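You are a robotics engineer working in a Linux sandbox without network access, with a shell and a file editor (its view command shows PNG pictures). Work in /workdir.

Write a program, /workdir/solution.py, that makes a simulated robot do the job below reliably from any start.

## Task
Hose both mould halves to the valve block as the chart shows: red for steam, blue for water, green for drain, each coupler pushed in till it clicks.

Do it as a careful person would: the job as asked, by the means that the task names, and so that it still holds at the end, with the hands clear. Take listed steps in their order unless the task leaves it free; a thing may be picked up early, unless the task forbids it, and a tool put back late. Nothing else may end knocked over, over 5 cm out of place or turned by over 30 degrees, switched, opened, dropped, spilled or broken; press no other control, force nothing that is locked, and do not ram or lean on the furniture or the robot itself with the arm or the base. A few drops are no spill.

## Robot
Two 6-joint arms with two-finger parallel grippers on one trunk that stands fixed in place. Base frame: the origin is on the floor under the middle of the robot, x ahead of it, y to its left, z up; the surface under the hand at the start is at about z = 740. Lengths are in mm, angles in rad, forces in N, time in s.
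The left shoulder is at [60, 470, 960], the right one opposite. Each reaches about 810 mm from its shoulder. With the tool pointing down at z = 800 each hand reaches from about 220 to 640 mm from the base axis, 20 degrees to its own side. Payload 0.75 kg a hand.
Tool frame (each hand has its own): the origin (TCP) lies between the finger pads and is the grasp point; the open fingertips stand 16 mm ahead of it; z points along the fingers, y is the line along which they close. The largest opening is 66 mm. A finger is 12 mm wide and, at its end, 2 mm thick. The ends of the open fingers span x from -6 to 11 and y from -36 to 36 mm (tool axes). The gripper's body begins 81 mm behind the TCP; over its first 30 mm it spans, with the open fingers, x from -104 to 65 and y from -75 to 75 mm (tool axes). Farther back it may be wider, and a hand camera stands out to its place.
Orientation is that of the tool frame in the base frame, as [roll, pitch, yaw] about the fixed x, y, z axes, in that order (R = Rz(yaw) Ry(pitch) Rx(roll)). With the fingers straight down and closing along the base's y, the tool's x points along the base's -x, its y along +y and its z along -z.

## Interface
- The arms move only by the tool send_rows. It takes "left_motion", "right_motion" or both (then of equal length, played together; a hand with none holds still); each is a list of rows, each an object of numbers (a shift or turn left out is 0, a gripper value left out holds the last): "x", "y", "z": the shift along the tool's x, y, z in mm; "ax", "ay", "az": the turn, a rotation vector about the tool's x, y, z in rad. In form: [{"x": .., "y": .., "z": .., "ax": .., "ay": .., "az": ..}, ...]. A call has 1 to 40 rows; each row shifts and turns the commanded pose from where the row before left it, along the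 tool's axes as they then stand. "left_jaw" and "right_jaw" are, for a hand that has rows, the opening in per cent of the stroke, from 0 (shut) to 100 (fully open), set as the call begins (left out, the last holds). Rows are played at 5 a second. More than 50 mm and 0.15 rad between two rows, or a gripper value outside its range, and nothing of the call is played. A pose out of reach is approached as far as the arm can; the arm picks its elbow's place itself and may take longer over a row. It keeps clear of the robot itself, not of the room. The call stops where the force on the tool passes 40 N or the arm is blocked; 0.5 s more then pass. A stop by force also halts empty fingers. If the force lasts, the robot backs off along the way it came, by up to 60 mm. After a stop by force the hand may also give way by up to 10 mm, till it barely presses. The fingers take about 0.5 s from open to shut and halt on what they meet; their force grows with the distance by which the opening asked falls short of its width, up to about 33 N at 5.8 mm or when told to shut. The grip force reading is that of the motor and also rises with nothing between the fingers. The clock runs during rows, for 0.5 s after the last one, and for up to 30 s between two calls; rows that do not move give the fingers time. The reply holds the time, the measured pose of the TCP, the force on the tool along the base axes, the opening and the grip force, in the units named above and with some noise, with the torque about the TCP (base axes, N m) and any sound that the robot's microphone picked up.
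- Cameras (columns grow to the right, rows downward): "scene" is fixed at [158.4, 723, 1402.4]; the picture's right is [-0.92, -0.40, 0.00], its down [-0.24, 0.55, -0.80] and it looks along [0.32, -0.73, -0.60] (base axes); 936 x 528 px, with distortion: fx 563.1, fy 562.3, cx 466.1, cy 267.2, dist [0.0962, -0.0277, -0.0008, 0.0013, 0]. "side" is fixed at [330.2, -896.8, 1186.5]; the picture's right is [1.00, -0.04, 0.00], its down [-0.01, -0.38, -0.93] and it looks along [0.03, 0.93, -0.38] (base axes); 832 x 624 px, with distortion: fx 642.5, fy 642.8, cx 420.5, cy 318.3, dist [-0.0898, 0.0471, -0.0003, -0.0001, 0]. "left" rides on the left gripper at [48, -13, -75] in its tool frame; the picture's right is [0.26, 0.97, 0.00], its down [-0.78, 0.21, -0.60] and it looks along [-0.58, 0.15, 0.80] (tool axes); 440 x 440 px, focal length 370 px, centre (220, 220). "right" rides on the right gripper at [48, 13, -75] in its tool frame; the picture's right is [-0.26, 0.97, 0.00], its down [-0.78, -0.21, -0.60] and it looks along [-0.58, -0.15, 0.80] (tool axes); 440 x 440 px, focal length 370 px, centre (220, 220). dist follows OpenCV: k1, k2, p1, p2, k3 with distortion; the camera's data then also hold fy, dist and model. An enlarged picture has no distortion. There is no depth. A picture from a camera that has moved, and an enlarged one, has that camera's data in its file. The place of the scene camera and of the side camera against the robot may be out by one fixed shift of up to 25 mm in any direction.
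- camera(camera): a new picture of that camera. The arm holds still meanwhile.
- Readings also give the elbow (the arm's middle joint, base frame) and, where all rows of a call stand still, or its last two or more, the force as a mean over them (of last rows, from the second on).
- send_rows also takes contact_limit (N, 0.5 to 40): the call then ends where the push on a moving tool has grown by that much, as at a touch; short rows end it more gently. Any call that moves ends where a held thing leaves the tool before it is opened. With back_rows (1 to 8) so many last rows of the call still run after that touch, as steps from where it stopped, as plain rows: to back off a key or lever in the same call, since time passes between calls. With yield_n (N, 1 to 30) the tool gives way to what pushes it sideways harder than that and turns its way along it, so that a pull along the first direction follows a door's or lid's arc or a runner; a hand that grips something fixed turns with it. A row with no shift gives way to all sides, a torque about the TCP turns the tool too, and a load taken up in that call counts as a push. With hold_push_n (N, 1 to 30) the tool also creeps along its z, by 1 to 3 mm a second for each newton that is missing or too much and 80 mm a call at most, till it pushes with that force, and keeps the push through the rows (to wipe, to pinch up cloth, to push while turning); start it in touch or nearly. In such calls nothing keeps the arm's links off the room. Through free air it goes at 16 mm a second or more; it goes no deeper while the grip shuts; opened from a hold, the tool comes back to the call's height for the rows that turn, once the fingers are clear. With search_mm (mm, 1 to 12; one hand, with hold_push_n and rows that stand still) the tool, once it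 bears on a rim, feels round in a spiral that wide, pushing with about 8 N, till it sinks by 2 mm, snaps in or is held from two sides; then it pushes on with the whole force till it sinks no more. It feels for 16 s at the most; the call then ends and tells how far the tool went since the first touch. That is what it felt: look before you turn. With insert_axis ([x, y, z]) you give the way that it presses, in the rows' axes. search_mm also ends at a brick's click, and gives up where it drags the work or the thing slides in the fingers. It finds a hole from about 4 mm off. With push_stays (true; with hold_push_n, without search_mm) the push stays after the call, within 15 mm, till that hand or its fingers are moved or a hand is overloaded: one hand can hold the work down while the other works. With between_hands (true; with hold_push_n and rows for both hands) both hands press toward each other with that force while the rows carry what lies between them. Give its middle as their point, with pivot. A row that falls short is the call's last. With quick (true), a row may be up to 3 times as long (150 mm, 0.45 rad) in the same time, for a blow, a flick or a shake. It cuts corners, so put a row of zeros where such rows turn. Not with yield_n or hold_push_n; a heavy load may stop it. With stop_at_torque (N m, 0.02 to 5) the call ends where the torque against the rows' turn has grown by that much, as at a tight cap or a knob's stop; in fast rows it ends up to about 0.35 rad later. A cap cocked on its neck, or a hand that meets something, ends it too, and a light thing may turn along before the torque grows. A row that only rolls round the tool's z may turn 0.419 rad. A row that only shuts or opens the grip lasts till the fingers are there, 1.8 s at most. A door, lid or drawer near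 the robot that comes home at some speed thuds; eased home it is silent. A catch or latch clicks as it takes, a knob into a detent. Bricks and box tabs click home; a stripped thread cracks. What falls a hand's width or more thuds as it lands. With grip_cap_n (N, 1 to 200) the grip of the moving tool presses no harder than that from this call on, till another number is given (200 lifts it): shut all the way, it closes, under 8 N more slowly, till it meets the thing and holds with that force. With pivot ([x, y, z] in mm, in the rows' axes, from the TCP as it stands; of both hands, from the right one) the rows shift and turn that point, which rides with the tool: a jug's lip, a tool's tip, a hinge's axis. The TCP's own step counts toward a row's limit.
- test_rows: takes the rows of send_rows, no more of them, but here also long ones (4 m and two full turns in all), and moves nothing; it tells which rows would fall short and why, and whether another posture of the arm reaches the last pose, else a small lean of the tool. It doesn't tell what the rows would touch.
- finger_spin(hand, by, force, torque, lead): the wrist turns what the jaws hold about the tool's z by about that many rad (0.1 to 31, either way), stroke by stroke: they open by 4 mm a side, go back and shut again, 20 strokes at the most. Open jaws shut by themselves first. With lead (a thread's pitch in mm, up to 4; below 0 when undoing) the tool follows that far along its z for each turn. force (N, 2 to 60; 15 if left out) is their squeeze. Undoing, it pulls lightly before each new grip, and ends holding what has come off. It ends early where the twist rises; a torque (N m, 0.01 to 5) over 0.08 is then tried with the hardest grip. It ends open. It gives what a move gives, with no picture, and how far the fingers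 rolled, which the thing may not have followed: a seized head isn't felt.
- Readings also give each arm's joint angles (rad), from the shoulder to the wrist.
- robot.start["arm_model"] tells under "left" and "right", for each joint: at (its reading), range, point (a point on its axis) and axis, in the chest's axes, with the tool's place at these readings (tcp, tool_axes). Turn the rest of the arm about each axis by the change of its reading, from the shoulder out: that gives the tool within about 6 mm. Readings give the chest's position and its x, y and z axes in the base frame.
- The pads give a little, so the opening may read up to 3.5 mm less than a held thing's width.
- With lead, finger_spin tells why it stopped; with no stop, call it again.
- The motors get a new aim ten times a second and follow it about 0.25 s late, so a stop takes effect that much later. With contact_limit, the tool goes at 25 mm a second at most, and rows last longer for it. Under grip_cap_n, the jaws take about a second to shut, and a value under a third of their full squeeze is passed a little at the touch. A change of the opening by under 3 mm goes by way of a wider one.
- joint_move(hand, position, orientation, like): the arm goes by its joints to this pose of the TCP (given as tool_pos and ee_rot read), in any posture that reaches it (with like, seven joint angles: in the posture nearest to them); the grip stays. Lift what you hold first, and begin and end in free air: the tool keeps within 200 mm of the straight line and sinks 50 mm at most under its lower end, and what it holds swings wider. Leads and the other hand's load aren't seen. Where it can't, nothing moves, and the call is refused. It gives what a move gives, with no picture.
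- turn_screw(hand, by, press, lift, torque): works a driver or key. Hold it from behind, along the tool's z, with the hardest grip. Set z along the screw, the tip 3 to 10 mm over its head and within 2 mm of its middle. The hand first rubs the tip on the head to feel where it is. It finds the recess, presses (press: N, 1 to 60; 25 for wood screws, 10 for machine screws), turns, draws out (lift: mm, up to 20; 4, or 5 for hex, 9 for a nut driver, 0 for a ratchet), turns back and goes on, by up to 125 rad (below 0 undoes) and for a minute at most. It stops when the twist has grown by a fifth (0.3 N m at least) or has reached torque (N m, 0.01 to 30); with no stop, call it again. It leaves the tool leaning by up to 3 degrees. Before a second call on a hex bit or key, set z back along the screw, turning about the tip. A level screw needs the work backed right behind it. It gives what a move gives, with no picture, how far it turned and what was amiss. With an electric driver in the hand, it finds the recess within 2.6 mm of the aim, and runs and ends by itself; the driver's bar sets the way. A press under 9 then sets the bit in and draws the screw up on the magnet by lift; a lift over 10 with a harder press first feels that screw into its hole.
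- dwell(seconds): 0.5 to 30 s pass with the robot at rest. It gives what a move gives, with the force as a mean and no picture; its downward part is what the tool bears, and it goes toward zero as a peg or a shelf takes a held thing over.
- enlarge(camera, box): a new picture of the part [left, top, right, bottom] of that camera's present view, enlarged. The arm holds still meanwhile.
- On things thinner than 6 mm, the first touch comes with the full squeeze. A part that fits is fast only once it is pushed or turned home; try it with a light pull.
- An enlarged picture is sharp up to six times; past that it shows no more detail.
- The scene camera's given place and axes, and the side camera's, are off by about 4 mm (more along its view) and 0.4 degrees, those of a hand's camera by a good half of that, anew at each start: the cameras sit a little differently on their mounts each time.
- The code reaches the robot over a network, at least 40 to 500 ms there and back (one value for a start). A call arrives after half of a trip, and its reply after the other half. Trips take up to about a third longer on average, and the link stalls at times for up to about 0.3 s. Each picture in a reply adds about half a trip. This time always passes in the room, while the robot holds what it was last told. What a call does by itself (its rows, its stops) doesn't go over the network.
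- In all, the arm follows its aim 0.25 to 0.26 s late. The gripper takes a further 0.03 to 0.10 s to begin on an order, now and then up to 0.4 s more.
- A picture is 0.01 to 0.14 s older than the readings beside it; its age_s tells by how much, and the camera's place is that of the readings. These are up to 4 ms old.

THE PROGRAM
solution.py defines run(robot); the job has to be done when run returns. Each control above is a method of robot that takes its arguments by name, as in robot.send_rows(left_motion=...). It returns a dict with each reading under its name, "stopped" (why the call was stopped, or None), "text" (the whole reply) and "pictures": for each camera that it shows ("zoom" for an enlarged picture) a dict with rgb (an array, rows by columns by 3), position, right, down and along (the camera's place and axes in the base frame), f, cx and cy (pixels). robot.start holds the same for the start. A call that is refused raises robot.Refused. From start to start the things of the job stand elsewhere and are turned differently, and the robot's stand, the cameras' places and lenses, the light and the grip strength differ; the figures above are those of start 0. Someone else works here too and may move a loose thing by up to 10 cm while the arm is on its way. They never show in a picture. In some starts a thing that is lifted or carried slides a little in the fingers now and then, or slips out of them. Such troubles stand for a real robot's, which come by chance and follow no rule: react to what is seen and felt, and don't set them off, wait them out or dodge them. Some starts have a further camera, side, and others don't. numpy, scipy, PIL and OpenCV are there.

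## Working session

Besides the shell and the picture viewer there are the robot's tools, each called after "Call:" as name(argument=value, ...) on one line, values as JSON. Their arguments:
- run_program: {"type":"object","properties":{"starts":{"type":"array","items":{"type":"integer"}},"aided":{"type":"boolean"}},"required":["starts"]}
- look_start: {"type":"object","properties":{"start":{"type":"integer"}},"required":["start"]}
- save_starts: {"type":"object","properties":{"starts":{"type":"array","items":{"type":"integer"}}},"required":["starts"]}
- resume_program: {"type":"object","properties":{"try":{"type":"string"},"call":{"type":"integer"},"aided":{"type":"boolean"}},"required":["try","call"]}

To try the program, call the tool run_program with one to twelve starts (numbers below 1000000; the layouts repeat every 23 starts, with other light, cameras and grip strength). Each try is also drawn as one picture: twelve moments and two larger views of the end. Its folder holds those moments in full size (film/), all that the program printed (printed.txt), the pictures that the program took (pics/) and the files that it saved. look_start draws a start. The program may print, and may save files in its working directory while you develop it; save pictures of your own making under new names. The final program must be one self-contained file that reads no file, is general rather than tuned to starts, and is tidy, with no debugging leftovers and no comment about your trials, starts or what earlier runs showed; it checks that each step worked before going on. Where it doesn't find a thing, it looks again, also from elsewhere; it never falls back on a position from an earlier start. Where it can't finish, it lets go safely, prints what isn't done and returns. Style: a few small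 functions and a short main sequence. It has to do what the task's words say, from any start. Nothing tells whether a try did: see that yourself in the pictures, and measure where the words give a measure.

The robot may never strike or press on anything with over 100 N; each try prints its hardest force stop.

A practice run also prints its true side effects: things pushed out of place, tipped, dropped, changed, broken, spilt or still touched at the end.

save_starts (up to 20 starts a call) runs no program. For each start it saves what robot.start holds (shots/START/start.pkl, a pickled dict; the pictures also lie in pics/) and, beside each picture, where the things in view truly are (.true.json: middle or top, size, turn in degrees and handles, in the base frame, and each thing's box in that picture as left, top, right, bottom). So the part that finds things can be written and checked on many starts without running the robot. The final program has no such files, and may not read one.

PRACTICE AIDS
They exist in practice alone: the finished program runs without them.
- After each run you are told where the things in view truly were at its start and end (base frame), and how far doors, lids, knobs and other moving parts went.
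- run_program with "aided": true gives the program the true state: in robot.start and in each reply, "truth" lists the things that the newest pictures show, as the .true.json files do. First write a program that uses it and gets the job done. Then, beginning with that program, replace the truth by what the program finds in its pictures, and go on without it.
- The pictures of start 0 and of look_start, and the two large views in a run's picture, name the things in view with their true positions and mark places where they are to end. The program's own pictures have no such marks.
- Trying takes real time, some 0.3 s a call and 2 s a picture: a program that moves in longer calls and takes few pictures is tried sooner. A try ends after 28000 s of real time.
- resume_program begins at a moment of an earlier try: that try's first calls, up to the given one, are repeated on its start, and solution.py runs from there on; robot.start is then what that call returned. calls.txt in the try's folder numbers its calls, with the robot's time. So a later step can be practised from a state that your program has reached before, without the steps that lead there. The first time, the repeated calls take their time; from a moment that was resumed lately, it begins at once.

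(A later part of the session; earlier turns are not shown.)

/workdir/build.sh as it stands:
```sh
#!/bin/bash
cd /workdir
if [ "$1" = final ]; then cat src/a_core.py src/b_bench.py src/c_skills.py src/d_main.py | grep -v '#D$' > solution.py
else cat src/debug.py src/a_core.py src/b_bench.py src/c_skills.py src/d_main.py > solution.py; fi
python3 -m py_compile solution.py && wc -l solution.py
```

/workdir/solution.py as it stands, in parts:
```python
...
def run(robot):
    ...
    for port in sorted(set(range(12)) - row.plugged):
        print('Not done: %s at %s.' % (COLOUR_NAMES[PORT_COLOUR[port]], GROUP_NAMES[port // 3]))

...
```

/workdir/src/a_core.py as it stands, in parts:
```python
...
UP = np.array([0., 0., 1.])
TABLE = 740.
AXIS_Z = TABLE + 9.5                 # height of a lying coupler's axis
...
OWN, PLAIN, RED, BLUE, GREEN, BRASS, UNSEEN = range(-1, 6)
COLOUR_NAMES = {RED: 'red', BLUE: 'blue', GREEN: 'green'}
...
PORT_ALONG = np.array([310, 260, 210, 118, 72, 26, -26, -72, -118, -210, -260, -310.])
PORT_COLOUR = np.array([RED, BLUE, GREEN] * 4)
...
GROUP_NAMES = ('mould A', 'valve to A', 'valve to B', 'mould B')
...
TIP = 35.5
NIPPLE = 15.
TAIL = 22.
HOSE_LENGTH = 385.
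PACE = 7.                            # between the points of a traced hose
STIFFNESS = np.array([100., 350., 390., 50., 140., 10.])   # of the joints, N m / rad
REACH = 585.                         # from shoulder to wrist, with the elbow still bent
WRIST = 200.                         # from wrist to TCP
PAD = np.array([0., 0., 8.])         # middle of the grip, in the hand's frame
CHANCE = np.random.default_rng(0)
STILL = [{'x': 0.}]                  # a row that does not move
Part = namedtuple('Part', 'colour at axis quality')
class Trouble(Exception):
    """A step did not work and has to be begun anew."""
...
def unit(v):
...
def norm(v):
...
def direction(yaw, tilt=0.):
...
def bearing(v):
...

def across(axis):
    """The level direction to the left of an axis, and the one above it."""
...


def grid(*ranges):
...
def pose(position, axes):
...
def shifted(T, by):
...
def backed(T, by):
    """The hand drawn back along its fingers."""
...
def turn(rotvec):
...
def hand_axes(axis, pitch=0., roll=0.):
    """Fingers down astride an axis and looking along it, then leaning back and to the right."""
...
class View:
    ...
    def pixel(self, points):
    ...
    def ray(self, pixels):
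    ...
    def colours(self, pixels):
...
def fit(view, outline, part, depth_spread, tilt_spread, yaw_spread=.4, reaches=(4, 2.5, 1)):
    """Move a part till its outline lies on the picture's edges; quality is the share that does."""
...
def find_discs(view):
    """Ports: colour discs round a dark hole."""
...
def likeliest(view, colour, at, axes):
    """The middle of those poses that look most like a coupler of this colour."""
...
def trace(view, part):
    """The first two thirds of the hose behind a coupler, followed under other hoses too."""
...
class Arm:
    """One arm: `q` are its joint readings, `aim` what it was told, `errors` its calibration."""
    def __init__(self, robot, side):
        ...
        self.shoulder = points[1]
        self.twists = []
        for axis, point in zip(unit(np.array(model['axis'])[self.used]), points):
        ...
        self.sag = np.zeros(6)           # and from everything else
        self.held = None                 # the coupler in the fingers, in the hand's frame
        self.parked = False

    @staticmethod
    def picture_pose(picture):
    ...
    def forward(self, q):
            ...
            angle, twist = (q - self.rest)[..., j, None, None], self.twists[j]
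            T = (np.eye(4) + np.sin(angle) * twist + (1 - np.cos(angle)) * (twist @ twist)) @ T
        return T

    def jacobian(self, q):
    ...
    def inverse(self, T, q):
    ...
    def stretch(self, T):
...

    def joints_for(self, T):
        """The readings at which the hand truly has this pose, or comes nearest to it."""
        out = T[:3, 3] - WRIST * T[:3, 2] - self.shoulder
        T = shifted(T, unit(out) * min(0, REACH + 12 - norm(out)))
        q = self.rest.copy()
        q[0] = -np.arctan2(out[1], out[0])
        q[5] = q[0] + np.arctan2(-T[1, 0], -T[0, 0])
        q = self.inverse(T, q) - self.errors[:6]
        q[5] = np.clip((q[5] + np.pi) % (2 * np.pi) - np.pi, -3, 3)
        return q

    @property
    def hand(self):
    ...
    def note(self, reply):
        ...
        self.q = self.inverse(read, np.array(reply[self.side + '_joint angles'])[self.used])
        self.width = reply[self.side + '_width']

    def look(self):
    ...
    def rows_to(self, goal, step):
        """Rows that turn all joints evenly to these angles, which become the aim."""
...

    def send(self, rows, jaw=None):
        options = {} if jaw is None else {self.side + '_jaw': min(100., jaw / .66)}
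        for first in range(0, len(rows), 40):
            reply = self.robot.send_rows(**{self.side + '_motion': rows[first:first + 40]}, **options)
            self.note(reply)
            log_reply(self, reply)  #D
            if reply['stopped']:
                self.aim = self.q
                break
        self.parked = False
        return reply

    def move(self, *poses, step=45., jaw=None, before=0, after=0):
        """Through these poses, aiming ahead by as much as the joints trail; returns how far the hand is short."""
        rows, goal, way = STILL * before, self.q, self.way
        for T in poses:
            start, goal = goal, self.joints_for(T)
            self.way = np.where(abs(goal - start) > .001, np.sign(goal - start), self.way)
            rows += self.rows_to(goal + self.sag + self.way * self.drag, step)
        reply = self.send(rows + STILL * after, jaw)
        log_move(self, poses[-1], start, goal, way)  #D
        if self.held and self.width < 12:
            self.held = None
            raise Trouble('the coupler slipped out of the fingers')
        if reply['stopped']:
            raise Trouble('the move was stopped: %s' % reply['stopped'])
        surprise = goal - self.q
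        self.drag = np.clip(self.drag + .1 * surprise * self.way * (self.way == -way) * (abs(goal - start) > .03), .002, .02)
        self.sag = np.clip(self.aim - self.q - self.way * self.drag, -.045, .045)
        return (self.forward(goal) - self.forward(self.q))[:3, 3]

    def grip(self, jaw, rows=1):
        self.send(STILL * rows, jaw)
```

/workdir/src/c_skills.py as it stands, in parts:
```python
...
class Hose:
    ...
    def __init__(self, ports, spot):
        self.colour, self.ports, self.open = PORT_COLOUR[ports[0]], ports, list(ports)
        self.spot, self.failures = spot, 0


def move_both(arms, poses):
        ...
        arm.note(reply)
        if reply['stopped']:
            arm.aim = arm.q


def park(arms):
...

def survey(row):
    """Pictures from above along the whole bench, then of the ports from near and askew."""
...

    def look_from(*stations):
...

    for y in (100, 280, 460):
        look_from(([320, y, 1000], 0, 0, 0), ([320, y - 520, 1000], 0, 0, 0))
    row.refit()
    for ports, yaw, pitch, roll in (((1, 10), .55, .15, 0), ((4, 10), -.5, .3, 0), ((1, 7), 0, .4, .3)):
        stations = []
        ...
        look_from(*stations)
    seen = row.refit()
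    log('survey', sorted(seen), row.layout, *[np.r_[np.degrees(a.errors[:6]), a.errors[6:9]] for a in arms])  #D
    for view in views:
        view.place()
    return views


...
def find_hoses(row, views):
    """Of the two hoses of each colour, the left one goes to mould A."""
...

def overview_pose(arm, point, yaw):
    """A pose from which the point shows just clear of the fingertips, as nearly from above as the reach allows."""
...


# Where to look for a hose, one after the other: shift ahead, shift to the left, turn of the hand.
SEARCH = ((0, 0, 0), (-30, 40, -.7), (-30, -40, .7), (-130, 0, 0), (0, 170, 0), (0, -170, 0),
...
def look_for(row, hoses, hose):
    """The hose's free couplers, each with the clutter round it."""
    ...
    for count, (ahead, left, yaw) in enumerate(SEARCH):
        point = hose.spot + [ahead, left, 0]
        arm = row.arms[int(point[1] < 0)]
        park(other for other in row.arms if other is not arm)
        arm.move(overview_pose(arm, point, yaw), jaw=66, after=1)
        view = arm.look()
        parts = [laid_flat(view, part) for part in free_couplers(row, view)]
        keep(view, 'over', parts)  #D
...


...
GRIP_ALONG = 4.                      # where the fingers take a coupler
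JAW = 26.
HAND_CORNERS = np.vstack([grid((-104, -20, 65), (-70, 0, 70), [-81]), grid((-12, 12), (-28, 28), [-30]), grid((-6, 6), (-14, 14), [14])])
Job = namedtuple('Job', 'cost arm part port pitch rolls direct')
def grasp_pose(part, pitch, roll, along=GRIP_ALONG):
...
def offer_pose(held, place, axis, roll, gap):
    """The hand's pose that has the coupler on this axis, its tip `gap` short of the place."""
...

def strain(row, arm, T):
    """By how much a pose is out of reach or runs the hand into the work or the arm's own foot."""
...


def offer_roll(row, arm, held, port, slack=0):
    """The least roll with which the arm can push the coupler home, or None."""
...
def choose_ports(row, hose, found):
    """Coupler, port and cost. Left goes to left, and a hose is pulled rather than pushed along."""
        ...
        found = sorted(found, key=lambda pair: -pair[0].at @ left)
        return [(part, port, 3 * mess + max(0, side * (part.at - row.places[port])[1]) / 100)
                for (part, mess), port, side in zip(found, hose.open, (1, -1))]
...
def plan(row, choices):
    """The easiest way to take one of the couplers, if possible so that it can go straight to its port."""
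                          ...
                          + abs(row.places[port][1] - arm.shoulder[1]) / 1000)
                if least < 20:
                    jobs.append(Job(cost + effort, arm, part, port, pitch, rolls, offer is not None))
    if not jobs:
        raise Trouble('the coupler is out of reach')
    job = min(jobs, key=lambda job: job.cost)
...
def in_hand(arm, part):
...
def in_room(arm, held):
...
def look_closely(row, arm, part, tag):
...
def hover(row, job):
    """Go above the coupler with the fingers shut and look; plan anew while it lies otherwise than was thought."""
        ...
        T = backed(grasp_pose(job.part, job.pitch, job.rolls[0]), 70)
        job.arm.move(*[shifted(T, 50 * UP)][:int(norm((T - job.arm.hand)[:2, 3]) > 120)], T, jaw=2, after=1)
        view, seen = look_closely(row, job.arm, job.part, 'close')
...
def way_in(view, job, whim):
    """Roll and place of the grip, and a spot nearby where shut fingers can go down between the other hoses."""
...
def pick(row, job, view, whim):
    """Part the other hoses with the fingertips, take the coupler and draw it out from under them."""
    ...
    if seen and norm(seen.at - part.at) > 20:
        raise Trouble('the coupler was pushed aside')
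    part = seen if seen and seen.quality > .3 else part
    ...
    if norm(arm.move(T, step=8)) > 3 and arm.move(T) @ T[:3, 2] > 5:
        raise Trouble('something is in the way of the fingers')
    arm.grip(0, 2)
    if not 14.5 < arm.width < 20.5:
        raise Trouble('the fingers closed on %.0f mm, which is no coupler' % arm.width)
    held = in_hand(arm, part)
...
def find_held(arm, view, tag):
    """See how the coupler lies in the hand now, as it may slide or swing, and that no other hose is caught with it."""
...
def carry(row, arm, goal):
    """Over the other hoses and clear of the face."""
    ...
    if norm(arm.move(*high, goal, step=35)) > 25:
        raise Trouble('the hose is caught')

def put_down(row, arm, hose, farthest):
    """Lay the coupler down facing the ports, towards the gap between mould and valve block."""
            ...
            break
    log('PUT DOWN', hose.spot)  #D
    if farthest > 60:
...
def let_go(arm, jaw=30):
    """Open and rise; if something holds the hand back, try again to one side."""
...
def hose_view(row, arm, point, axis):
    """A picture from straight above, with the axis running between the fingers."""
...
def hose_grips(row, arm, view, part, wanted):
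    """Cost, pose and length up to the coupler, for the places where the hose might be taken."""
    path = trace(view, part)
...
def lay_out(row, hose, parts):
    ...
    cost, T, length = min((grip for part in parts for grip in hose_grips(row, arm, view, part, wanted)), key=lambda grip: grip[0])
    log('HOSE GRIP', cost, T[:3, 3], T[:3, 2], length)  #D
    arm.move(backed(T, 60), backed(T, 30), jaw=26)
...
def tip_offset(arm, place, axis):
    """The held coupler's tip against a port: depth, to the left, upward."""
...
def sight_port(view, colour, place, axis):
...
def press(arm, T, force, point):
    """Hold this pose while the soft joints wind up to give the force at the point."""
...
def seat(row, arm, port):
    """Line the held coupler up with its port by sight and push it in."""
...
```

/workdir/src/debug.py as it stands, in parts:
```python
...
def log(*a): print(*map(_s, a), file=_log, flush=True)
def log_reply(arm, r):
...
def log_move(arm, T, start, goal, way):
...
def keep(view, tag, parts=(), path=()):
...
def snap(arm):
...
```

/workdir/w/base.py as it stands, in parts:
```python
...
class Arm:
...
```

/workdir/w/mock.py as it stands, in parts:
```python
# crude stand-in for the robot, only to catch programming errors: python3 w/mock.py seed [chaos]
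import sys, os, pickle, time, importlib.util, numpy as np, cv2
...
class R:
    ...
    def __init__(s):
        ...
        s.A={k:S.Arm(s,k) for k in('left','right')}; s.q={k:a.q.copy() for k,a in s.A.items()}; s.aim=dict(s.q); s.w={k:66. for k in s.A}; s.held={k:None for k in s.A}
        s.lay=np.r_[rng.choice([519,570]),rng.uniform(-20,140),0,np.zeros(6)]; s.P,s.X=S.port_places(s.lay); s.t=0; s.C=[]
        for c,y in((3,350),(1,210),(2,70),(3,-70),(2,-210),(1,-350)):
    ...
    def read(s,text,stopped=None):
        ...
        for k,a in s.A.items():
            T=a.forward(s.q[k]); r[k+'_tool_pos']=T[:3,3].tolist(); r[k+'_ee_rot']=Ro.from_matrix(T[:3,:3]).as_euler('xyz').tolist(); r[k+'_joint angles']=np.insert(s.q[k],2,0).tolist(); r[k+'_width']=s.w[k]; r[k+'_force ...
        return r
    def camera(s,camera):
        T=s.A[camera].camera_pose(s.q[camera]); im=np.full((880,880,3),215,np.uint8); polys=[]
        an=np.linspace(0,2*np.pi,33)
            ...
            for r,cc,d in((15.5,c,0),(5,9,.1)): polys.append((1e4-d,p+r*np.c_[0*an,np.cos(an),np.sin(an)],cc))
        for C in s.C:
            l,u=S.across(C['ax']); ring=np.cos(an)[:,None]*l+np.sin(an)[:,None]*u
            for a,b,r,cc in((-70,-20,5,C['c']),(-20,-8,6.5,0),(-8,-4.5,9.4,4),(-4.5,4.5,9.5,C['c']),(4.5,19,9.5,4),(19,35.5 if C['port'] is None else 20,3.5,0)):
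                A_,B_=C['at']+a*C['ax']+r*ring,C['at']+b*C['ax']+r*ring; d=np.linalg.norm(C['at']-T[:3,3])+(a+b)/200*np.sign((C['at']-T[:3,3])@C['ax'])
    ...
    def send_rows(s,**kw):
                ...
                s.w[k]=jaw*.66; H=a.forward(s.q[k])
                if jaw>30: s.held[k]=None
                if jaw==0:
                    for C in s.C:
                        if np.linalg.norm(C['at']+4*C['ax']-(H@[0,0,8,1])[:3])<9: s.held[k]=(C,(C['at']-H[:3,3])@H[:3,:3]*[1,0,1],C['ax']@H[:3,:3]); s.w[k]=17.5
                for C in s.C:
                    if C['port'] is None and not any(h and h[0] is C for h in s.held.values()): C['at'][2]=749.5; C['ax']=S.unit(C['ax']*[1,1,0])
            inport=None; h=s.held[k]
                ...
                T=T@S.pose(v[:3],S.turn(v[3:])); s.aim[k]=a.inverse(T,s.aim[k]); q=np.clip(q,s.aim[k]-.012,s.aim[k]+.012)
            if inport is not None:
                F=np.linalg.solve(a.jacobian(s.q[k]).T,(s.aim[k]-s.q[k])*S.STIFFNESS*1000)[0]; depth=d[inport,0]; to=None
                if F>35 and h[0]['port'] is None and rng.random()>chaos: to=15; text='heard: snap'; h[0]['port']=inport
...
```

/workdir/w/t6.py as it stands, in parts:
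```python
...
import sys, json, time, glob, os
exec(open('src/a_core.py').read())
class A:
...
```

```bash
cd /workdir && python3 - <<'EOF'
import re
p='src/a_core.py'; s=open(p).read()
s=s.replace('''        self.held = None                 # the coupler in the fingers, in the hand's frame
        self.parked = False
''','''        self.held = None                 # the coupler in the fingers, in the hand's frame
        self.parked = False
        self.popped = False              # whether a coupler was heard to leave its port
''')
s=s.replace('''    def joints_for(self, T):
        """The readings at which the hand truly has this pose, or comes nearest to it."""
        out = T[:3, 3] - WRIST * T[:3, 2] - self.shoulder
        T = shifted(T, unit(out) * min(0, REACH + 12 - norm(out)))
        q = self.rest.copy()
        q[0] = -np.arctan2(out[1], out[0])
        q[5] = q[0] + np.arctan2(-T[1, 0], -T[0, 0])
        q = self.inverse(T, q) - self.errors[:6]
        q[5] = np.clip((q[5] + np.pi) % (2 * np.pi) - np.pi, -3, 3)
        return q
''','''    def twist(self, T):
        """Roughly the last joint's angle."""
        return wrapped(bearing(-T[:3, 0]) - bearing(T[:3, 3] - WRIST * T[:3, 2] - self.shoulder))

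    def joints_for(self, T):
        """The readings at which the hand truly has this pose, or comes nearest to it."""
        out = T[:3, 3] - WRIST * T[:3, 2] - self.shoulder
        T = shifted(T, unit(out) * min(0, REACH + 12 - norm(out)))
        q = self.inverse(T, np.r_[-bearing(out), self.rest[1:5], self.twist(T)]) - self.errors[:6]
        q[5] = np.clip(wrapped(q[5]), -3, 3)
        return q
''')
s=s.replace('''def across(axis):''','''def wrapped(angle):
    return (angle + np.pi) % (2 * np.pi) - np.pi


def across(axis):''')
s=s.replace("self.twists","self.screws").replace("angle, twist = (q - self.rest)[..., j, None, None], self.screws[j]","angle, screw = (q - self.rest)[..., j, None, None], self.screws[j]").replace("np.sin(angle) * twist + (1 - np.cos(angle)) * (twist @ twist)","np.sin(angle) * screw + (1 - np.cos(angle)) * (screw @ screw)")
s=s.replace('''        self.width = reply[self.side + '_width']
''','''        self.width, self.force = reply[self.side + '_width'], np.array(reply[self.side + '_force'])
''')
i=s.index('    def send(self, rows')
s=s[:i]+'''    def send(self, rows, jaw=None):
        """Plays the rows; returns the reply's text, and why they were not played out, if so."""
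        options = {} if jaw is None else {self.side + '_jaw': min(100., jaw / .66)}
        self.parked = False
        for first in range(0, len(rows), 40):
            reply = self.robot.send_rows(**{self.side + '_motion': rows[first:first + 40]}, **options)
            self.note(reply)
            log_reply(self, reply)  #D
            self.popped |= 'pop' in reply['text']
            stop = reply['stopped'] or 'out of reach' in reply['text'] and 'out of reach'
            if stop:
                break
        if stop or abs(self.aim - self.q).max() > .07 and norm(self.force) < 12:    # the robot has given up the aim
            log('RESYNC')  #D
            self.aim, self.sag = self.q, np.zeros(6)
        return reply['text'], stop

    def move(self, *poses, step=45., jaw=None, before=0, after=0, touching=False):
        """Through these poses, aiming ahead by as much as the joints trail; returns how far the hand is short."""
        rows, goal, way = STILL * before, self.q, self.way
        for T in poses:
            start, goal = goal, self.joints_for(T)
            self.way = np.where(abs(goal - start) > .001, np.sign(goal - start), self.way)
            rows += self.rows_to(goal + self.sag + self.way * self.drag, step)
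        _, stop = self.send(rows + STILL * after, jaw)
        log_move(self, poses[-1], start, goal, way)  #D
        if self.held and self.width < 12:
            self.held = None
            raise Trouble('the coupler slipped out of the fingers')
        if stop:
            raise Trouble('the move was stopped: %s' % stop)
        if not touching:
            reversed_ = (self.way == -way) * (abs(goal - start) > .03)
            self.drag = np.clip(self.drag + .1 * (goal - self.q) * self.way * reversed_, .002, .02)
            self.sag = np.clip(self.aim - self.q - self.way * self.drag, -.045, .045)
        return (self.forward(goal) - self.forward(self.q))[:3, 3]

    def grip(self, jaw):
        self.send(STILL * 2, jaw)
'''
open(p,'w').write(s)

p='src/b_bench.py'; s=open(p).read()
s+='''
    def cramped(self, point):
        """Whether fingers that go down here would come too near the face or a plugged coupler."""
        into, left, _ = self.local(point)
        return into > -45 or into > -62 and any(abs(left - PORT_ALONG[port]) < 32 for port in self.plugged)

    def gap(self, port):
        """Midway between the plugged ports of mould and valve block, on this port's side."""
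        side = np.sign(PORT_ALONG[port])
        taken = side * PORT_ALONG[list(self.plugged)]
        return side * (max(taken[(0 < taken) & (taken < 150)], default=118) + min(taken[taken > 150], default=310)) / 2
'''
open(p,'w').write(s)
EOF
grep -n "stopped" runs/015_start1/calls.txt | head -3; head -5 runs/015_start1/calls.txt; grep -h "slip\|left the\|leaves" runs/01*/log.txt | cut -c1-260 | head
```

```text
1 2.9 s send_rows
2 3.0 s camera
3 3.2 s camera
4 5.1 s send_rows
5 5.2 s camera
```

```bash
cd /workdir && python3 - <<'EOF'
p='src/c_skills.py'; s=open(p).read()
def sub(a,b,cnt=1):
    global s
    assert a in s, a
    s=s.replace(a,b,cnt)
def between(a,b,new):
    global s
    i=s.index(a); j=s.index(b,i) if b else len(s)
    s=s[:i]+new+s[j:]

sub('''        self.spot, self.failures = spot, 0
''','''        self.spot, self.failures = spot, 0
        self.tidy, self.layings = False, 0       # whether it lies ready, and how often in a row it was laid out
''')
sub('''        if reply['stopped']:
            arm.aim = arm.q
''','''        if reply['stopped'] or 'out of reach' in reply['text']:
            arm.aim = arm.q
''')
between('    for y in (100, 280, 460):','    for ports, yaw, pitch, roll in','''    for x, pitch in ((320, 0), (370, .25), (260, 0)):
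        for y in (100, 280, 460):
            look_from(([x, y, 1000], 0, pitch, 0), ([x, y - 520, 1000], 0, pitch, 0))
        row.layout = None
        if len(row.refit()) >= 8:
            break
    else:
        raise Trouble('the ports are not to be seen')
''')
sub('''        point = hose.spot + [ahead, left, 0]
        arm = row.arms[int(point[1] < 0)]
        park(other for other in row.arms if other is not arm)
        arm.move(overview_pose(arm, point, yaw), jaw=66, after=1)
        view = arm.look()
''','''        view = overview(row, hose.spot + [ahead, left, 0], yaw)
''')
between('def overview_pose(','# Where to look for a hose','''def overview(row, point, yaw):
    """A picture with the point just clear of the fingertips, as nearly from above as the reach allows."""
    arm = row.arms[int(point[1] < 0)]
    axes = (hand_axes(direction(.6 * bearing(point - arm.shoulder) + yaw), pitch) for pitch in np.arange(0, .6, .1))
    return look_at(row, arm, point, axes, 300)


''')
sub('''def survey(row):''','''def make_room(row, arm):
    park(other for other in row.arms if other is not arm)


def look_at(row, arm, point, orientations, distance):
    """A picture of the point, with the first orientation of the hand that is well within reach."""
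    ahead = (arm.mount @ np.r_[distance * unit(np.array([0, -.22, 1])), 1])[:3]
    make_room(row, arm)
    arm.move(min((pose(point - axes @ ahead, axes) for axes in orientations), key=lambda T: strain(row, arm, T, 10)), jaw=66, after=1)
    return arm.look()


def survey(row):''')
between('def strain(','def offer_roll','''def strain(row, arm, T, margin=0):
    """By how much a pose is out of reach or runs the hand into the work or the robot's own stand."""
    crowding = 260 - .9 * max(0, T[2, 3] - 830) - backed(T, 120)[0, 3]
    corners = HAND_CORNERS @ T[:3, :3].T + T[:3, 3]
    return max(0, arm.stretch(T) - REACH + margin) + max(0, crowding + margin) + row.intrusion(corners)


''')
sub("3 * mess + max(0, side * (part.at - row.places[port])[1]) / 100)","3 * mess + side * (part.at - row.places[port])[1] / 100)")
between('''                if least < 20:
''','''    log('PLAN\'''','''                jobs.append(Job(cost + effort, arm, part, port, pitch, rolls, offer is not None and least < 10))
    job = min(jobs, key=lambda job: job.cost)
''')
between('def hover(','        if seen is None:','''def hover(row, job):
    """Go above the coupler and look; plan anew while it lies otherwise than was thought."""
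    for _ in range(3):
        T = grasp_pose(job.part, job.pitch, job.rolls[0])
        if strain(row, job.arm, T) > 20:
            raise Trouble('the coupler is out of reach')
        make_room(row, job.arm)
        T = backed(T, 70)
        job.arm.move(*[shifted(T, 50 * UP)][:int(norm((T - job.arm.hand)[:2, 3]) > 120)], T, jaw=66, after=1)
        view, seen = look_closely(row, job.arm, job.part, 'close')
''')
between('def pick(','def find_held','''def take(row, job, view, whim):
    """Part the other hoses with the fingertips and shut them on the coupler."""
    arm, part = job.arm, job.part
    roll, along, entry = way_in(view, job, whim)
    above = backed(grasp_pose(part, job.pitch, roll, along), 22)
    arm.move(backed(shifted(above, entry), 30), jaw=2 if entry.any() else JAW, after=1)
    arm.move(backed(shifted(above, entry), 10))
    arm.move(shifted(above, entry))
    if entry.any():
        arm.move(above)
        arm.grip(JAW)
    seen = look_closely(row, arm, part, 'above')[1]
    if seen and norm(seen.at - part.at) > 20:
        raise Trouble('the coupler was pushed aside')
    part = seen if seen and seen.quality > .3 else part
    T = grasp_pose(part, job.pitch, roll, along)
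    arm.move(backed(T, 13))
    for jaw, by in ((JAW, 0), (21, 4), (JAW + 4, 8)):      # a finger that lands on another hose is worked off it
        arm.move(backed(T, -by), step=8, jaw=jaw, after=1, touching=True)
        short = (T - arm.hand)[:3, 3] @ T[:3, 2]
        if short < 2.5:
            break
    if short > 5:
        raise Trouble('something is in the way of the fingers')
    arm.grip(0)
    if not 14.5 < arm.width < 20.5:
        raise Trouble('the fingers closed on %.0f mm, which is no coupler' % arm.width)
    held = in_hand(arm, part)
    log('held', held)  #D
    arm.held = held._replace(at=held.at * [1, 0, 1], axis=unit(held.axis * [1, 0, 1]))


def draw_out(arm):
    """Draw the held coupler out from under other hoses and lift it."""
    clear = shifted(arm.hand, 6 * UP - 18 * in_room(arm, arm.held).axis)
    arm.move(clear, shifted(clear, 22 * UP), step=20, after=1)
    find_held(arm, arm.look(), 'lifted')


''')
sub('''    if not -10 < (PAD - arm.held.at) @ arm.held.axis < 12:
''','''    along = (PAD - arm.held.at) @ arm.held.axis
    log('   grip', along, (arm.held.at + along * arm.held.axis)[2])  #D
    if not -10 < along < 12 or (arm.held.at + along * arm.held.axis)[2] > 14:
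''')
between('def put_down(','def let_go','''def put_down(row, arm, hose, left, farthest):
    """Lay the coupler down facing the ports, on the way to this place along the row."""
    here = in_room(arm, arm.held).at * [1, 1, 0] + AXIS_Z * UP
    way = row.place(-105, left) - here
    for length in np.linspace(min(farthest, norm(way)), 0, 12):
        hose.spot = here + length * unit(way)
        T = offer_pose(arm.held, hose.spot + 12 * UP, row.axes[0], 0, -TIP)
        if strain(row, arm, T) == 0:
            break
    log('PUT DOWN', hose.spot)  #D
    if farthest > 60:
        carry(row, arm, T)
    else:
        arm.move(shifted(T, 20 * UP), T, step=20, touching=True)


''')
between('def hose_view(','# ---------------------------------------------------------------- seating','''LEANS = sorted(grid(np.linspace(-.5, .5, 7), np.linspace(-.5, .5, 7), [0]), key=norm)


def hose_grips(row, view, part, wanted):
    """Cost, pose and length up to the coupler, for the places where the hose might be taken."""
    path = trace(view, part)
    keep(view, 'hose', [part], path)  #D
    along, aside = grid(np.arange(-8, 9, 2), np.arange(-18, 19, 2)).T
    for k in range(3, len(path) - 2):
        axis = unit(path[k - 2] - path[k + 2])
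        seen = view.colours(view.pixel(path[k] + np.outer(along, axis) + np.outer(aside, across(axis)[0])))
        mess = (seen != part.colour)[abs(aside) < 3].mean() + (seen != PLAIN)[abs(aside) > 7].mean()
        cost = abs(k * PACE - wanted) / 100 + 5 * mess + 3 * row.cramped(path[k])
        for way, pitch, roll in grid((1, -1)[:1 + (wanted > 160)], (0, .25, -.25, .5, -.5), (0, .25, -.25)):
            T = backed(grasp_pose(Part(part.colour, path[k], way * axis, 0), pitch, roll, 0), 1)
            twist = abs(view.arm.twist(T))
            yield (cost + strain(row, view.arm, T, 3) / 5 + .5 * abs(pitch) + 1.5 * abs(roll)
                   + .05 * twist + 3 * max(0, twist - 2.8)), T, k * PACE


def take_hose(row, hose, parts):
    """Shut the fingers on a loose hose's bend, or on a plugged one behind its free coupler; returns arm and length."""
    wanted = HOSE_LENGTH / 2 if len(hose.open) == 2 else 50 + CHANCE.uniform(0, min(100, 30 * hose.failures))
    axis = unit(sum(part.axis for part in parts) + .01 * row.axes[0])
    point, goal = hose.spot - .65 * wanted * axis, row.place(-120, row.gap(hose.ports[0]))
    arm = min(row.arms, key=lambda arm: max(norm(point - arm.shoulder), norm(goal - arm.shoulder)))
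    forward = axis * np.sign(axis @ (point - arm.shoulder))
    view = look_at(row, arm, point, (hand_axes(forward, pitch) for pitch in np.arange(-.4, .6, .1)), 340)
    grips = [grip for part in parts for grip in hose_grips(row, view, part, wanted)]
    cost, T, length = min(grips, key=lambda grip: grip[0] + CHANCE.uniform(0, .05 * hose.failures), default=(np.inf, None, 0))
    if cost > 6:
        raise Trouble('there is no place to take the hose')
    log('HOSE GRIP', arm.side, cost, T[:3, 3], T[:3, 2], length)  #D
    arm.move(backed(T, 70), backed(T, 45), jaw=JAW)
    arm.move(backed(T, 25))
    arm.move(T, step=10, touching=True)
    arm.grip(0)
    return arm, length


def check_hose(arm, hose):
    view, T = arm.look(), arm.hand
    seen = view.colours(view.pixel(grid((10, 14, 18), (-2, 0, 2), (8, 11)) @ T[:3, :3].T + T[:3, 3]))
    log('hose colour', (seen == hose.colour).mean(), np.isin(seen, list(COLOUR_NAMES)).mean())  #D
    keep(view, 'gripped', [], grid((10, 18), (-2, 2), (8, 11)) @ T[:3, :3].T + T[:3, 3])  #D
    if not 5 < arm.width < 12 or (seen == hose.colour).sum() < np.isin(seen, list(COLOUR_NAMES)).sum() / 2:
        raise Trouble('the fingers did not close on the hose')


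def swing(row, arm, hose, length, point, axes):
    """Take the held hose to a point, as far as a plugged end allows and leaning as the reach asks."""
    for port in set(hose.ports) - set(hose.open):
        anchor = row.places[port] - (TIP + TAIL - NIPPLE) * row.axes[port]
        point = anchor + unit(point - anchor) * min(norm(point - anchor), .85 * (HOSE_LENGTH - length))
    point = np.maximum(point, [215, -np.inf, 0])
    arm.move(min((pose(point, turn(lean) @ axes) for lean in LEANS), key=lambda T: strain(row, arm, T, 8)), step=25)
    if arm.width < 4:
        raise Trouble('the hose slipped out of the fingers')
    if arm.force[2] < -16:
        raise Trouble('the hose is caught')


def lay_out(row, hose, parts):
    """Lift the hose clear of the others and lay it on top, its free couplers before the gap between mould and valves."""
    arm, length = take_hose(row, hose, parts)
    start, gap, loose = arm.hand, row.gap(hose.ports[0]), len(hose.open) == 2
    hang = max(length, HOSE_LENGTH - length) if loose else length
    heading = np.sign(np.cross(start[:3, 0], hose.spot - start[:3, 3])[2]) * np.pi / 2 if loose else 0
    upright, facing = hand_axes(direction(bearing(-start[:3, 0]))), hand_axes(direction(row.layout[2] + heading))
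    foot, top, reach = start[:3, 3] - (0 if loose else 35) * row.axes[0], hang + 90, TAIL + .9 * hang
    try:
        check_hose(arm, hose)
        hose.spot = (hose.spot + foot) / 2 * [1, 1, 0] + AXIS_Z * UP
        for height in np.linspace(20, top, 4 if loose else 3):
            swing(row, arm, hose, length, foot + height * UP, upright)
        snap(arm)  #D
        hose.spot = row.place(-85, gap)
        swing(row, arm, hose, length, row.place(-120, gap) + top * UP, facing)
        for angle in (1.2, .8, .4, 0):
            swing(row, arm, hose, length, row.place(-85 - reach * np.cos(angle), gap) + (22 + reach * np.sin(angle)) * UP, facing)
        snap(arm)  #D
    except Trouble:
        if arm.width > 4 and arm.hand[2, 3] > TABLE + 80:
            arm.move(shifted(arm.hand, (TABLE + 80 - arm.hand[2, 3]) * UP), step=25, touching=True)
        raise
    finally:
        let_go(arm)
    return hang < HOSE_LENGTH / 2 + 50


''')
between('def press(','def seat(','''def press(arm, poses, force, point):
    """Go through these poses while the soft joints wind up to give the force at the point."""
    def windup(force):
        return arm.jacobian(arm.q).T @ np.r_[force, np.cross(point - poses[0][:3, 3], force)] / 1000 / STIFFNESS

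    straight, sideways = windup(force), windup(np.cross(UP, unit(force)))
    relief = (np.clip(straight[0], -.12, .12) - straight[0]) / sideways[0]    # the first joint must not wind up too far
    ahead = arm.sag + arm.way * arm.drag * np.sign(force[0]) + straight + relief * sideways
    log('PUSH', force[0], relief)  #D
    text, stop = arm.send([row for T in poses for row in arm.rows_to(arm.joints_for(T) + ahead, 30.)])
    if norm(force) > 24 and norm(arm.force) < 12:        # the robot has given up the aim
        log('GAVE UP')  #D
        arm.aim = arm.q
    return text


def relax(arm):
    return arm.send(arm.rows_to(arm.q, 45.))[0]


def push_home(arm, place, axis, roll):
    """Push harder and harder, with a slight twist, till the latch clicks; without a click, a light pull decides."""
    depth, heard = tip_offset(arm, place, axis)[0], ''
    twist = .1 * np.sign(place[1] - arm.shoulder[1])
    for force in (15, 22, 27, 32, 38, 44, 50):
        rolls = roll + np.array([0, twist, twist, 0] if 20 < force < 40 else [0])
        heard += press(arm, [offer_pose(arm.held, place, axis, r, -max(depth, 8)) for r in rolls], force * axis, place)
        depth = tip_offset(arm, place, axis)[0]
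        if 'snap' in heard or depth < 4 or depth > 20 or -axis @ arm.force > 35:
            break
    heard += relax(arm)
    if 'snap' in heard or depth < 4:
        return 'snap' in heard
    press(arm, [arm.hand], -10 * axis, place)
    relax(arm)
    find_held(arm, arm.look(), 'pulled')
    return tip_offset(arm, place, axis)[0] > 13


''')
sub('''        sag = arm.sag
        arm.move(offer_pose(arm.held, aim, axis, lean, -5), step=4)
        arm.sag = sag
''','''        arm.move(offer_pose(arm.held, aim, axis, lean, -5), step=4, touching=True)
''')
s+='''

def standing_out(row, view, port):
    """The coupler at a plugged port and how far it is from home; None if the port is bare."""
    colour, place, axis = PORT_COLOUR[port], row.places[port], row.axes[port]
    if any(norm(np.cross(view.ray(view.pixel(disc.at)), place - view.eye)) < 10 for disc in find_discs(view)):
        return None, np.inf
    home = place - (TIP - NIPPLE) * axis
    along, aside = grid(np.arange(-4, 15), np.arange(-3, 4)).T
    guess = likeliest(view, colour, home - np.outer(along, axis) + np.outer(aside, across(axis)[0]), np.tile(axis, (len(along), 1)))
    part = fit(view, coupler_outline, guess, .05, .01, .01, (3, 2, 1))
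    out = (sight_port(view, colour, place, axis) - part.at) @ axis - (TIP - NIPPLE)
    log('CHECK', port, out, (home - part.at) @ axis, guess.quality, part)  #D
    return part, out if part.quality > .3 else 0
'''
open(p,'w').write(s)
EOF
cat > src/d_main.py <<'EOF'


# ---------------------------------------------------------------- the job

def connect_end(row, hose, job, whim):
    """Take a free coupler to its port, or to a place from where that can be done."""
    job, view = hover(row, job)
    arm = job.arm
    try:
        take(row, job, view, whim)
        draw_out(arm)
        if job.direct:
            seat(row, arm, job.port)
            row.plugged.add(job.port)
            hose.open.remove(job.port)
            hose.spot, hose.failures = row.place(-90, row.gap(job.port)), 0
            log('DONE', job.port)  #D
        else:
            put_down(row, arm, hose, PORT_ALONG[job.port], 500)
            hose.failures += 1
    except Trouble as trouble:
        log('TROUBLE', trouble)  #D
        hose.spot = (hose.spot + arm.hand[:3, 3]) / 2 * [1, 1, 0] + AXIS_Z * UP
        if arm.held:
            put_down(row, arm, hose, row.gap(job.port), 40)
        raise
    finally:
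        let_go(arm)


def advance(row, hoses, hose):
    """The next step with this hose: lay it out if it lies badly, else connect an end."""
    def whim():
        return CHANCE.uniform(0, .06 * hose.failures)

    found = look_for(row, hoses, hose)
    hose.spot = np.mean([part.at for part, _ in found], 0)
    job = plan(row, [(part, port, cost + 10 * whim()) for part, port, cost in choose_ports(row, hose, found)])
    mess = next(mess for part, mess in found if part is job.part)
    ready = hose.tidy and job.direct and mess < .12 and not row.cramped(job.part.at + GRIP_ALONG * job.part.axis)
    log('STATE', hose.tidy, job.direct, mess, row.local(job.part.at), ready, hose.layings)  #D
    hose.tidy = False
    if ready or hose.layings == 2:
        hose.layings = 0
        connect_end(row, hose, job, whim)
        hose.tidy = True
    else:
        hose.layings += 1
        hose.tidy = lay_out(row, hose, [part for part, _ in found])


def inspect(row, hoses):
    """Look at the plugged ports again, and reopen those that have lost their coupler."""
    for arm in row.arms:
        arm.popped = False
    for group in np.arange(12).reshape(4, 3):
        point = row.places[group[1]] - 20 * row.axes[group[1]]
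        arm = row.arms[int(point[1] < 0)]
        view = look_at(row, arm, point, (hand_axes(direction(.5 * bearing(point - arm.shoulder)), pitch) for pitch in (.1, .3, .5)), 220)
        parts = []  #D
        for port in row.plugged.intersection(group):
            part, out = standing_out(row, view, port)
            parts.append(part)  #D
            if part is None:
                log('BARE', port)  #D
                hose = next(hose for hose in hoses if port in hose.ports)
                row.plugged.remove(port)
                hose.open, hose.tidy = sorted(hose.open + [port]), False
                hose.spot = row.place(-60, PORT_ALONG[port])
        keep(view, 'check', parts)  #D


def connect_all(row):
    hoses = find_hoses(row, survey(row))
    for _ in range(70):
        try:
            if len(row.plugged) == 12 or any(arm.popped for arm in row.arms):
                inspect(row, hoses)
        except Trouble:
            continue
        waiting = [hose for hose in hoses if hose.open and hose.failures < 12]
        if not waiting:
            break
        hose = min(waiting, key=lambda hose: hose.failures // 6)
        try:
            advance(row, hoses, hose)
        except Trouble as trouble:
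            hose.failures += 1
            log('FAILED', hose.open, trouble)  #D
            print(hose.open, str(trouble)[:32], end='; ')  #D


def run(robot):
    row = Row([Arm(robot, 'left'), Arm(robot, 'right')])
    try:
        connect_all(row)
    except (Trouble, robot.Refused) as trouble:
        print('Stopped early: %s.' % trouble)
    for arm in row.arms:
        with suppress(Trouble, robot.Refused):
            park([arm])
    for port in sorted(set(range(12)) - row.plugged):
        print('Not done: %s at %s.' % (COLOUR_NAMES[PORT_COLOUR[port]], GROUP_NAMES[port // 3]))
EOF
./build.sh
```

```text
1239 solution.py
```

```bash
cd /workdir && python3 - <<'EOF'
p='src/c_skills.py'; s=open(p).read()
def sub(a,b,cnt=1):
    global s
    assert a in s, a
    s=s.replace(a,b,cnt)
def between(a,b,new):
    global s
    i=s.index(a); j=s.index(b,i) if b else len(s)
    s=s[:i]+new+s[j:]
sub('jaw=2 if entry.any() else JAW, after=1)','jaw=2, after=1)')
sub('''        arm.move(above)
        arm.grip(JAW)
''','''        arm.move(above)
    arm.grip(JAW)
''')
sub('''        raise Trouble('something is in the way of the fingers')
''','''        raise Trouble('something is in the way of the fingers')
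    if by and short < 1:
        arm.move(T, touching=True)
''')
sub('''def take_hose(row, hose, parts):
    """Shut the fingers on a loose hose's bend, or on a plugged one behind its free coupler; returns arm and length."""''',
'''def choose_hose_grip(row, hose, parts):
    """Arm, pose and length: a loose hose is taken at its bend, a half plugged one behind its free coupler."""''')
between('''    arm.move(backed(T, 70), backed(T, 45), jaw=JAW)''','''    view, T = arm.look(), arm.hand''','''    return arm, T, length


def take_hose(arm, hose, T):
    arm.move(backed(T, 70), backed(T, 45), jaw=JAW)
    arm.move(backed(T, 25))
    arm.move(T, step=10, touching=True)
    arm.grip(0)
''')
sub('''    arm, length = take_hose(row, hose, parts)
    start, gap, loose = arm.hand, row.gap(hose.ports[0]), len(hose.open) == 2
''','''    arm, start, length = choose_hose_grip(row, hose, parts)
    gap, loose = row.gap(hose.ports[0]), len(hose.open) == 2
''')
sub("        check_hose(arm, hose)\n","        take_hose(arm, hose, start)\n")
sub("norm(np.cross(view.ray(view.pixel(disc.at)), place - view.eye))","norm(np.cross(unit(disc.at - view.eye), place - view.eye))")
sub('''        if len(row.refit()) >= 8:
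''','''        seen = row.refit()
        log('first seen', len(seen))  #D
        if len(seen) >= 8:
''')
open(p,'w').write(s)

p='w/mock.py'; s=open(p).read()
sub("    def camera(s,camera):\n","""    def path(s,i):
        A,B=s.C[2*i],s.C[2*i+1]; a,b=A['at']-20*A['ax'],B['at']-20*B['ax']; t=np.linspace(0,1,60)[:,None]; best=None
        for L in range(40,300,10):
            P=(1-t)**3*a+3*t*(1-t)**2*(a-L*A['ax'])+3*t*t*(1-t)*(b-L*B['ax'])+t**3*b; e=abs(np.linalg.norm(np.diff(P,axis=0),axis=1).sum()-385)
            if best is None or e<best[0]: best=(e,P)
        P=best[1]; P[:,2]=745+(a[2]-745)*(1-t[:,0])**12+(b[2]-745)*t[:,0]**12; return P
    def camera(s,camera):
        if camera=='scene': return dict(pictures=dict(scene=dict(rgb=np.zeros((4,4,3),np.uint8))))
""")
sub("        for C in s.C:\n            l,u=","""        for i in range(6):
            P=s.path(i)
            for a,b in zip(P,P[1:]):
                w=5*S.unit(np.cross(b-a,a-T[:3,3])); e=.2*(b-a); polys.append((np.linalg.norm(a-T[:3,3])+5,np.array([a+w-e,b+w+e,b-w+e,a-w-e]),s.C[2*i]['c']))
        for C in s.C:
            l,u=""")
sub("((-70,-20,5,C['c']),(-20","((-20")
sub("                if jaw>30: s.held[k]=None\n","""                if jaw>30:
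                    s.held[k]=None; g=s.hose.pop(k,None)
                    if g is not None:
                        F=[C for C in s.C[2*g:2*g+2] if C['port'] is None]
                        for n,C in enumerate(F): C['at']=np.array([s.lay[0]-85,H[1,3]+(60*n-30)*(len(F)-1),749.5]); C['ax']=S.direction(rng.uniform(-.2,.2))
""")
sub("                for C in s.C:\n                    if C['port'] is None and not","""                    for i in range(6):
                        if s.w[k]==0 and np.linalg.norm(s.path(i)-(H@[0,0,12,1])[:3],axis=1).min()<9: s.hose[k]=i; s.w[k]=7.
                for C in s.C:
                    if C['port'] is None and not""")
sub("s.t=0; s.C=[]","s.t=0; s.C=[]; s.hose={}; s.F={}")
sub("r[k+'_force']=[0.,0,0]","r[k+'_force']=[s.F.get(k,0.),0,0]")
sub("            if inport is not None:\n","            s.F[k]=0.\n            if inport is not None:\n")
sub("depth=d[inport,0]; to=None","depth=d[inport,0]; to=None; s.F[k]=-.85*F")
open(p,'w').write(s)
EOF
./build.sh; (python3 w/mock.py 0; python3 w/ev.py w/mock; grep -E "STATE|HOSE GRIP|CHECK|hose colour|BARE" w/mock/log.txt | cut -c1-160)
```

```text
1243 solution.py

ports [0, 1, 2, 3, 4, 5, 6, 7, 8, 9, 10, 11] colours ok True robot t 514 real 16
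k  l3@1 l0@7p! ok; l3@12p! ok; l1@17 l4@23p! ok; l1@28p! ok; r7@33 r7@39p! ok; r10@44p! ok; r11@49 r11@55p! ok; r8@60p! ok; l5@65 l5@71p! ok; l2@76p! ok; r6@81 r6@87p! ok; r9@92p! ok;
STATE False True 0.00 [-89.13 192.16 749.5 ] False 0
HOSE GRIP left 0.26 [285.86 221.43 757.5 ] [ 0.  0. -1.] 203.00
hose colour 0.67 0.67
STATE True True 0.00 [-85.08 243.75 749.5 ] True 1
STATE True True 0.00 [-85.04 183.82 749.5 ] True 0
STATE False True 0.00 [-95.84  82.96 749.5 ] False 0
HOSE GRIP left 0.25 [290.29 142.57 757.5 ] [ 0.  0. -1.] 217.00
hose colour 0.94 0.94
STATE True True 0.00 [-85.15 183.38 749.5 ] True 1
STATE True True 0.00 [-85.11 243.37 749.5 ] True 0
STATE False True 0.00 [ -68.64 -188.84  749.5 ] False 0
HOSE GRIP right 0.27 [ 308.13 -176.63  757.5 ] [ 0.  0. -1.] 175.00
hose colour 0.94 0.94
STATE True True 0.00 [ -84.92 -183.67  749.5 ] True 1
STATE True True 0.00 [ -85.02 -243.62  749.5 ] True 0
STATE False True 0.16 [-124.62 -102.15  749.5 ] False 0
HOSE GRIP right 0.27 [273.6   0.5 757.5] [ 0.  0. -1.] 210.00
hose colour 0.72 0.72
STATE True True 0.00 [ -85.   -195.59  749.5 ] True 1
STATE True True 0.00 [ -85.13 -135.65  749.5 ] True 0
STATE False True 0.00 [-127.36  334.54  749.5 ] False 0
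HOSE GRIP left 0.25 [293.   487.69 757.5 ] [ 0.  0. -1.] 196.00
hose colour 1.00 1.00
STATE True True 0.00 [-85.14 158.74 749.5 ] True 1
STATE True True 0.00 [-85.1  218.78 749.5 ] True 0
STATE False True 0.21 [-106.01 -318.8   749.5 ] False 0
HOSE GRIP right 0.25 [ 288.93 -338.3   757.5 ] [ 0.  0. -1.] 217.00
hose colour 0.94 0.94
STATE True True 0.00 [ -85.09 -158.63  749.5 ] True 1
STATE True True 0.00 [ -84.98 -218.58  749.5 ] True 0
CHECK 0 -0.08 -0.21 1.00 <R [549.1 332.9 780. ] [1.0, -0.0, 0.01] q0.53>
CHECK 1 0.12 0.01 1.00 <B [548.9 283.  780.2] [1.0, 0.0, 0.0] q0.57>
CHECK 2 0.05 -0.09 1.00 <G [549.  233.2 780.2] [1.0, -0.0, 0.01] q0.57>
CHECK 3 0.04 -0.14 1.00 <R [549.  140.9 780.1] [1.0, -0.0, 0.0] q0.54>
CHECK 4 0.03 -0.09 1.00 <B [548.9  95.  780.2] [1.0, 0.0, 0.0] q0.54>
CHECK 5 0.05 -0.05 1.00 <G [548.9  49.2 780.2] [1.0, 0.0, 0.01] q0.57>
CHECK 8 0.12 0.02 1.00 <G [548.8 -94.5 780.1] [1.0, 0.0, 0.0] q0.48>
CHECK 6 0.03 -0.00 1.00 <R [548.9  -2.8 780. ] [1.0, -0.0, 0.01] q0.44>
CHECK 7 -0.04 -0.07 1.00 <B [548.9 -48.6 780.1] [1.0, -0.0, 0.01] q0.44>
CHECK 9 -0.02 -0.13 1.00 <R [ 549.1 -186.7  780.1] [1.0, -0.0, 0.01] q0.59>
CHECK 10 0.02 -0.10 1.00 <B [ 549.1 -236.5  780.1] [1.0, 0.0, -0.0] q0.56>
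CHECK 11 0.13 -0.03 1.00 <G [ 549.  -286.4  780.1] [1.0, 0.0, 0.0] q0.58>
```

```bash
cd /workdir && ./build.sh && ls runs | tail -3 && for s in 1 2 3; do timeout 170 python3 w/mock.py $s 0.3 2>&1 | tail -4 | cut -c1-600; done
```

```text
1243 solution.py
016_start7
017_start3
018_start3
[0, 3] the move was stopped: force; [0, 3] the coupler slipped out of the f; [3] the coupler slipped out of the f; [3] the coupler slipped out of the f; [1, 4] the coupler slipped out of the f; [10] the move was stopped: force; [10] the coupler slipped out of the f; [2, 5] the move was stopped: force; [6, 9] the coupler slipped out of the f; [6, 9] the move was stopped: force; [6, 9] the move was stopped: force; [6, 9] the move was stopped: force; [9] the move was stopped: force; 
ports [0, 1, 2, 3, 4, 5, 6, 7, 8, 9, 10, 11] colours ok True robot t 1046 real 36
[0, 3] the move was stopped: force; [0, 3] the move was stopped: force; [0, 3] the coupler slipped out of the f; [0, 3] the coupler slipped out of the f; [0, 3] the move was stopped: force; [1] the coupler slipped out of the f; [7, 10] the coupler slipped out of the f; [7, 10] the move was stopped: force; [10] the move was stopped: force; [8] the move was stopped: force; [2] the coupler slipped out of the f; [6, 9] the move was stopped: force; 
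ports [0, 1, 2, 3, 4, 5, 6, 7, 8, 9, 10, 11] colours ok True robot t 1048 real 35
[1] the move was stopped: force; [1] the move was stopped: force; [1] the move was stopped: force; [1] the coupler slipped out of the f; [1] the coupler slipped out of the f; [1] the coupler slipped out of the f; [10] the coupler slipped out of the f; [8] the coupler slipped out of the f; [8] the move was stopped: force; [8] the move was stopped: force; [2, 5] the coupler slipped out of the f; [2, 5] the coupler slipped out of the f; [2] the move was stopped: force; 
ports [0, 1, 2, 3, 4, 5, 6, 7, 8, 9, 10, 11] colours ok True robot t 1050 real 34
```

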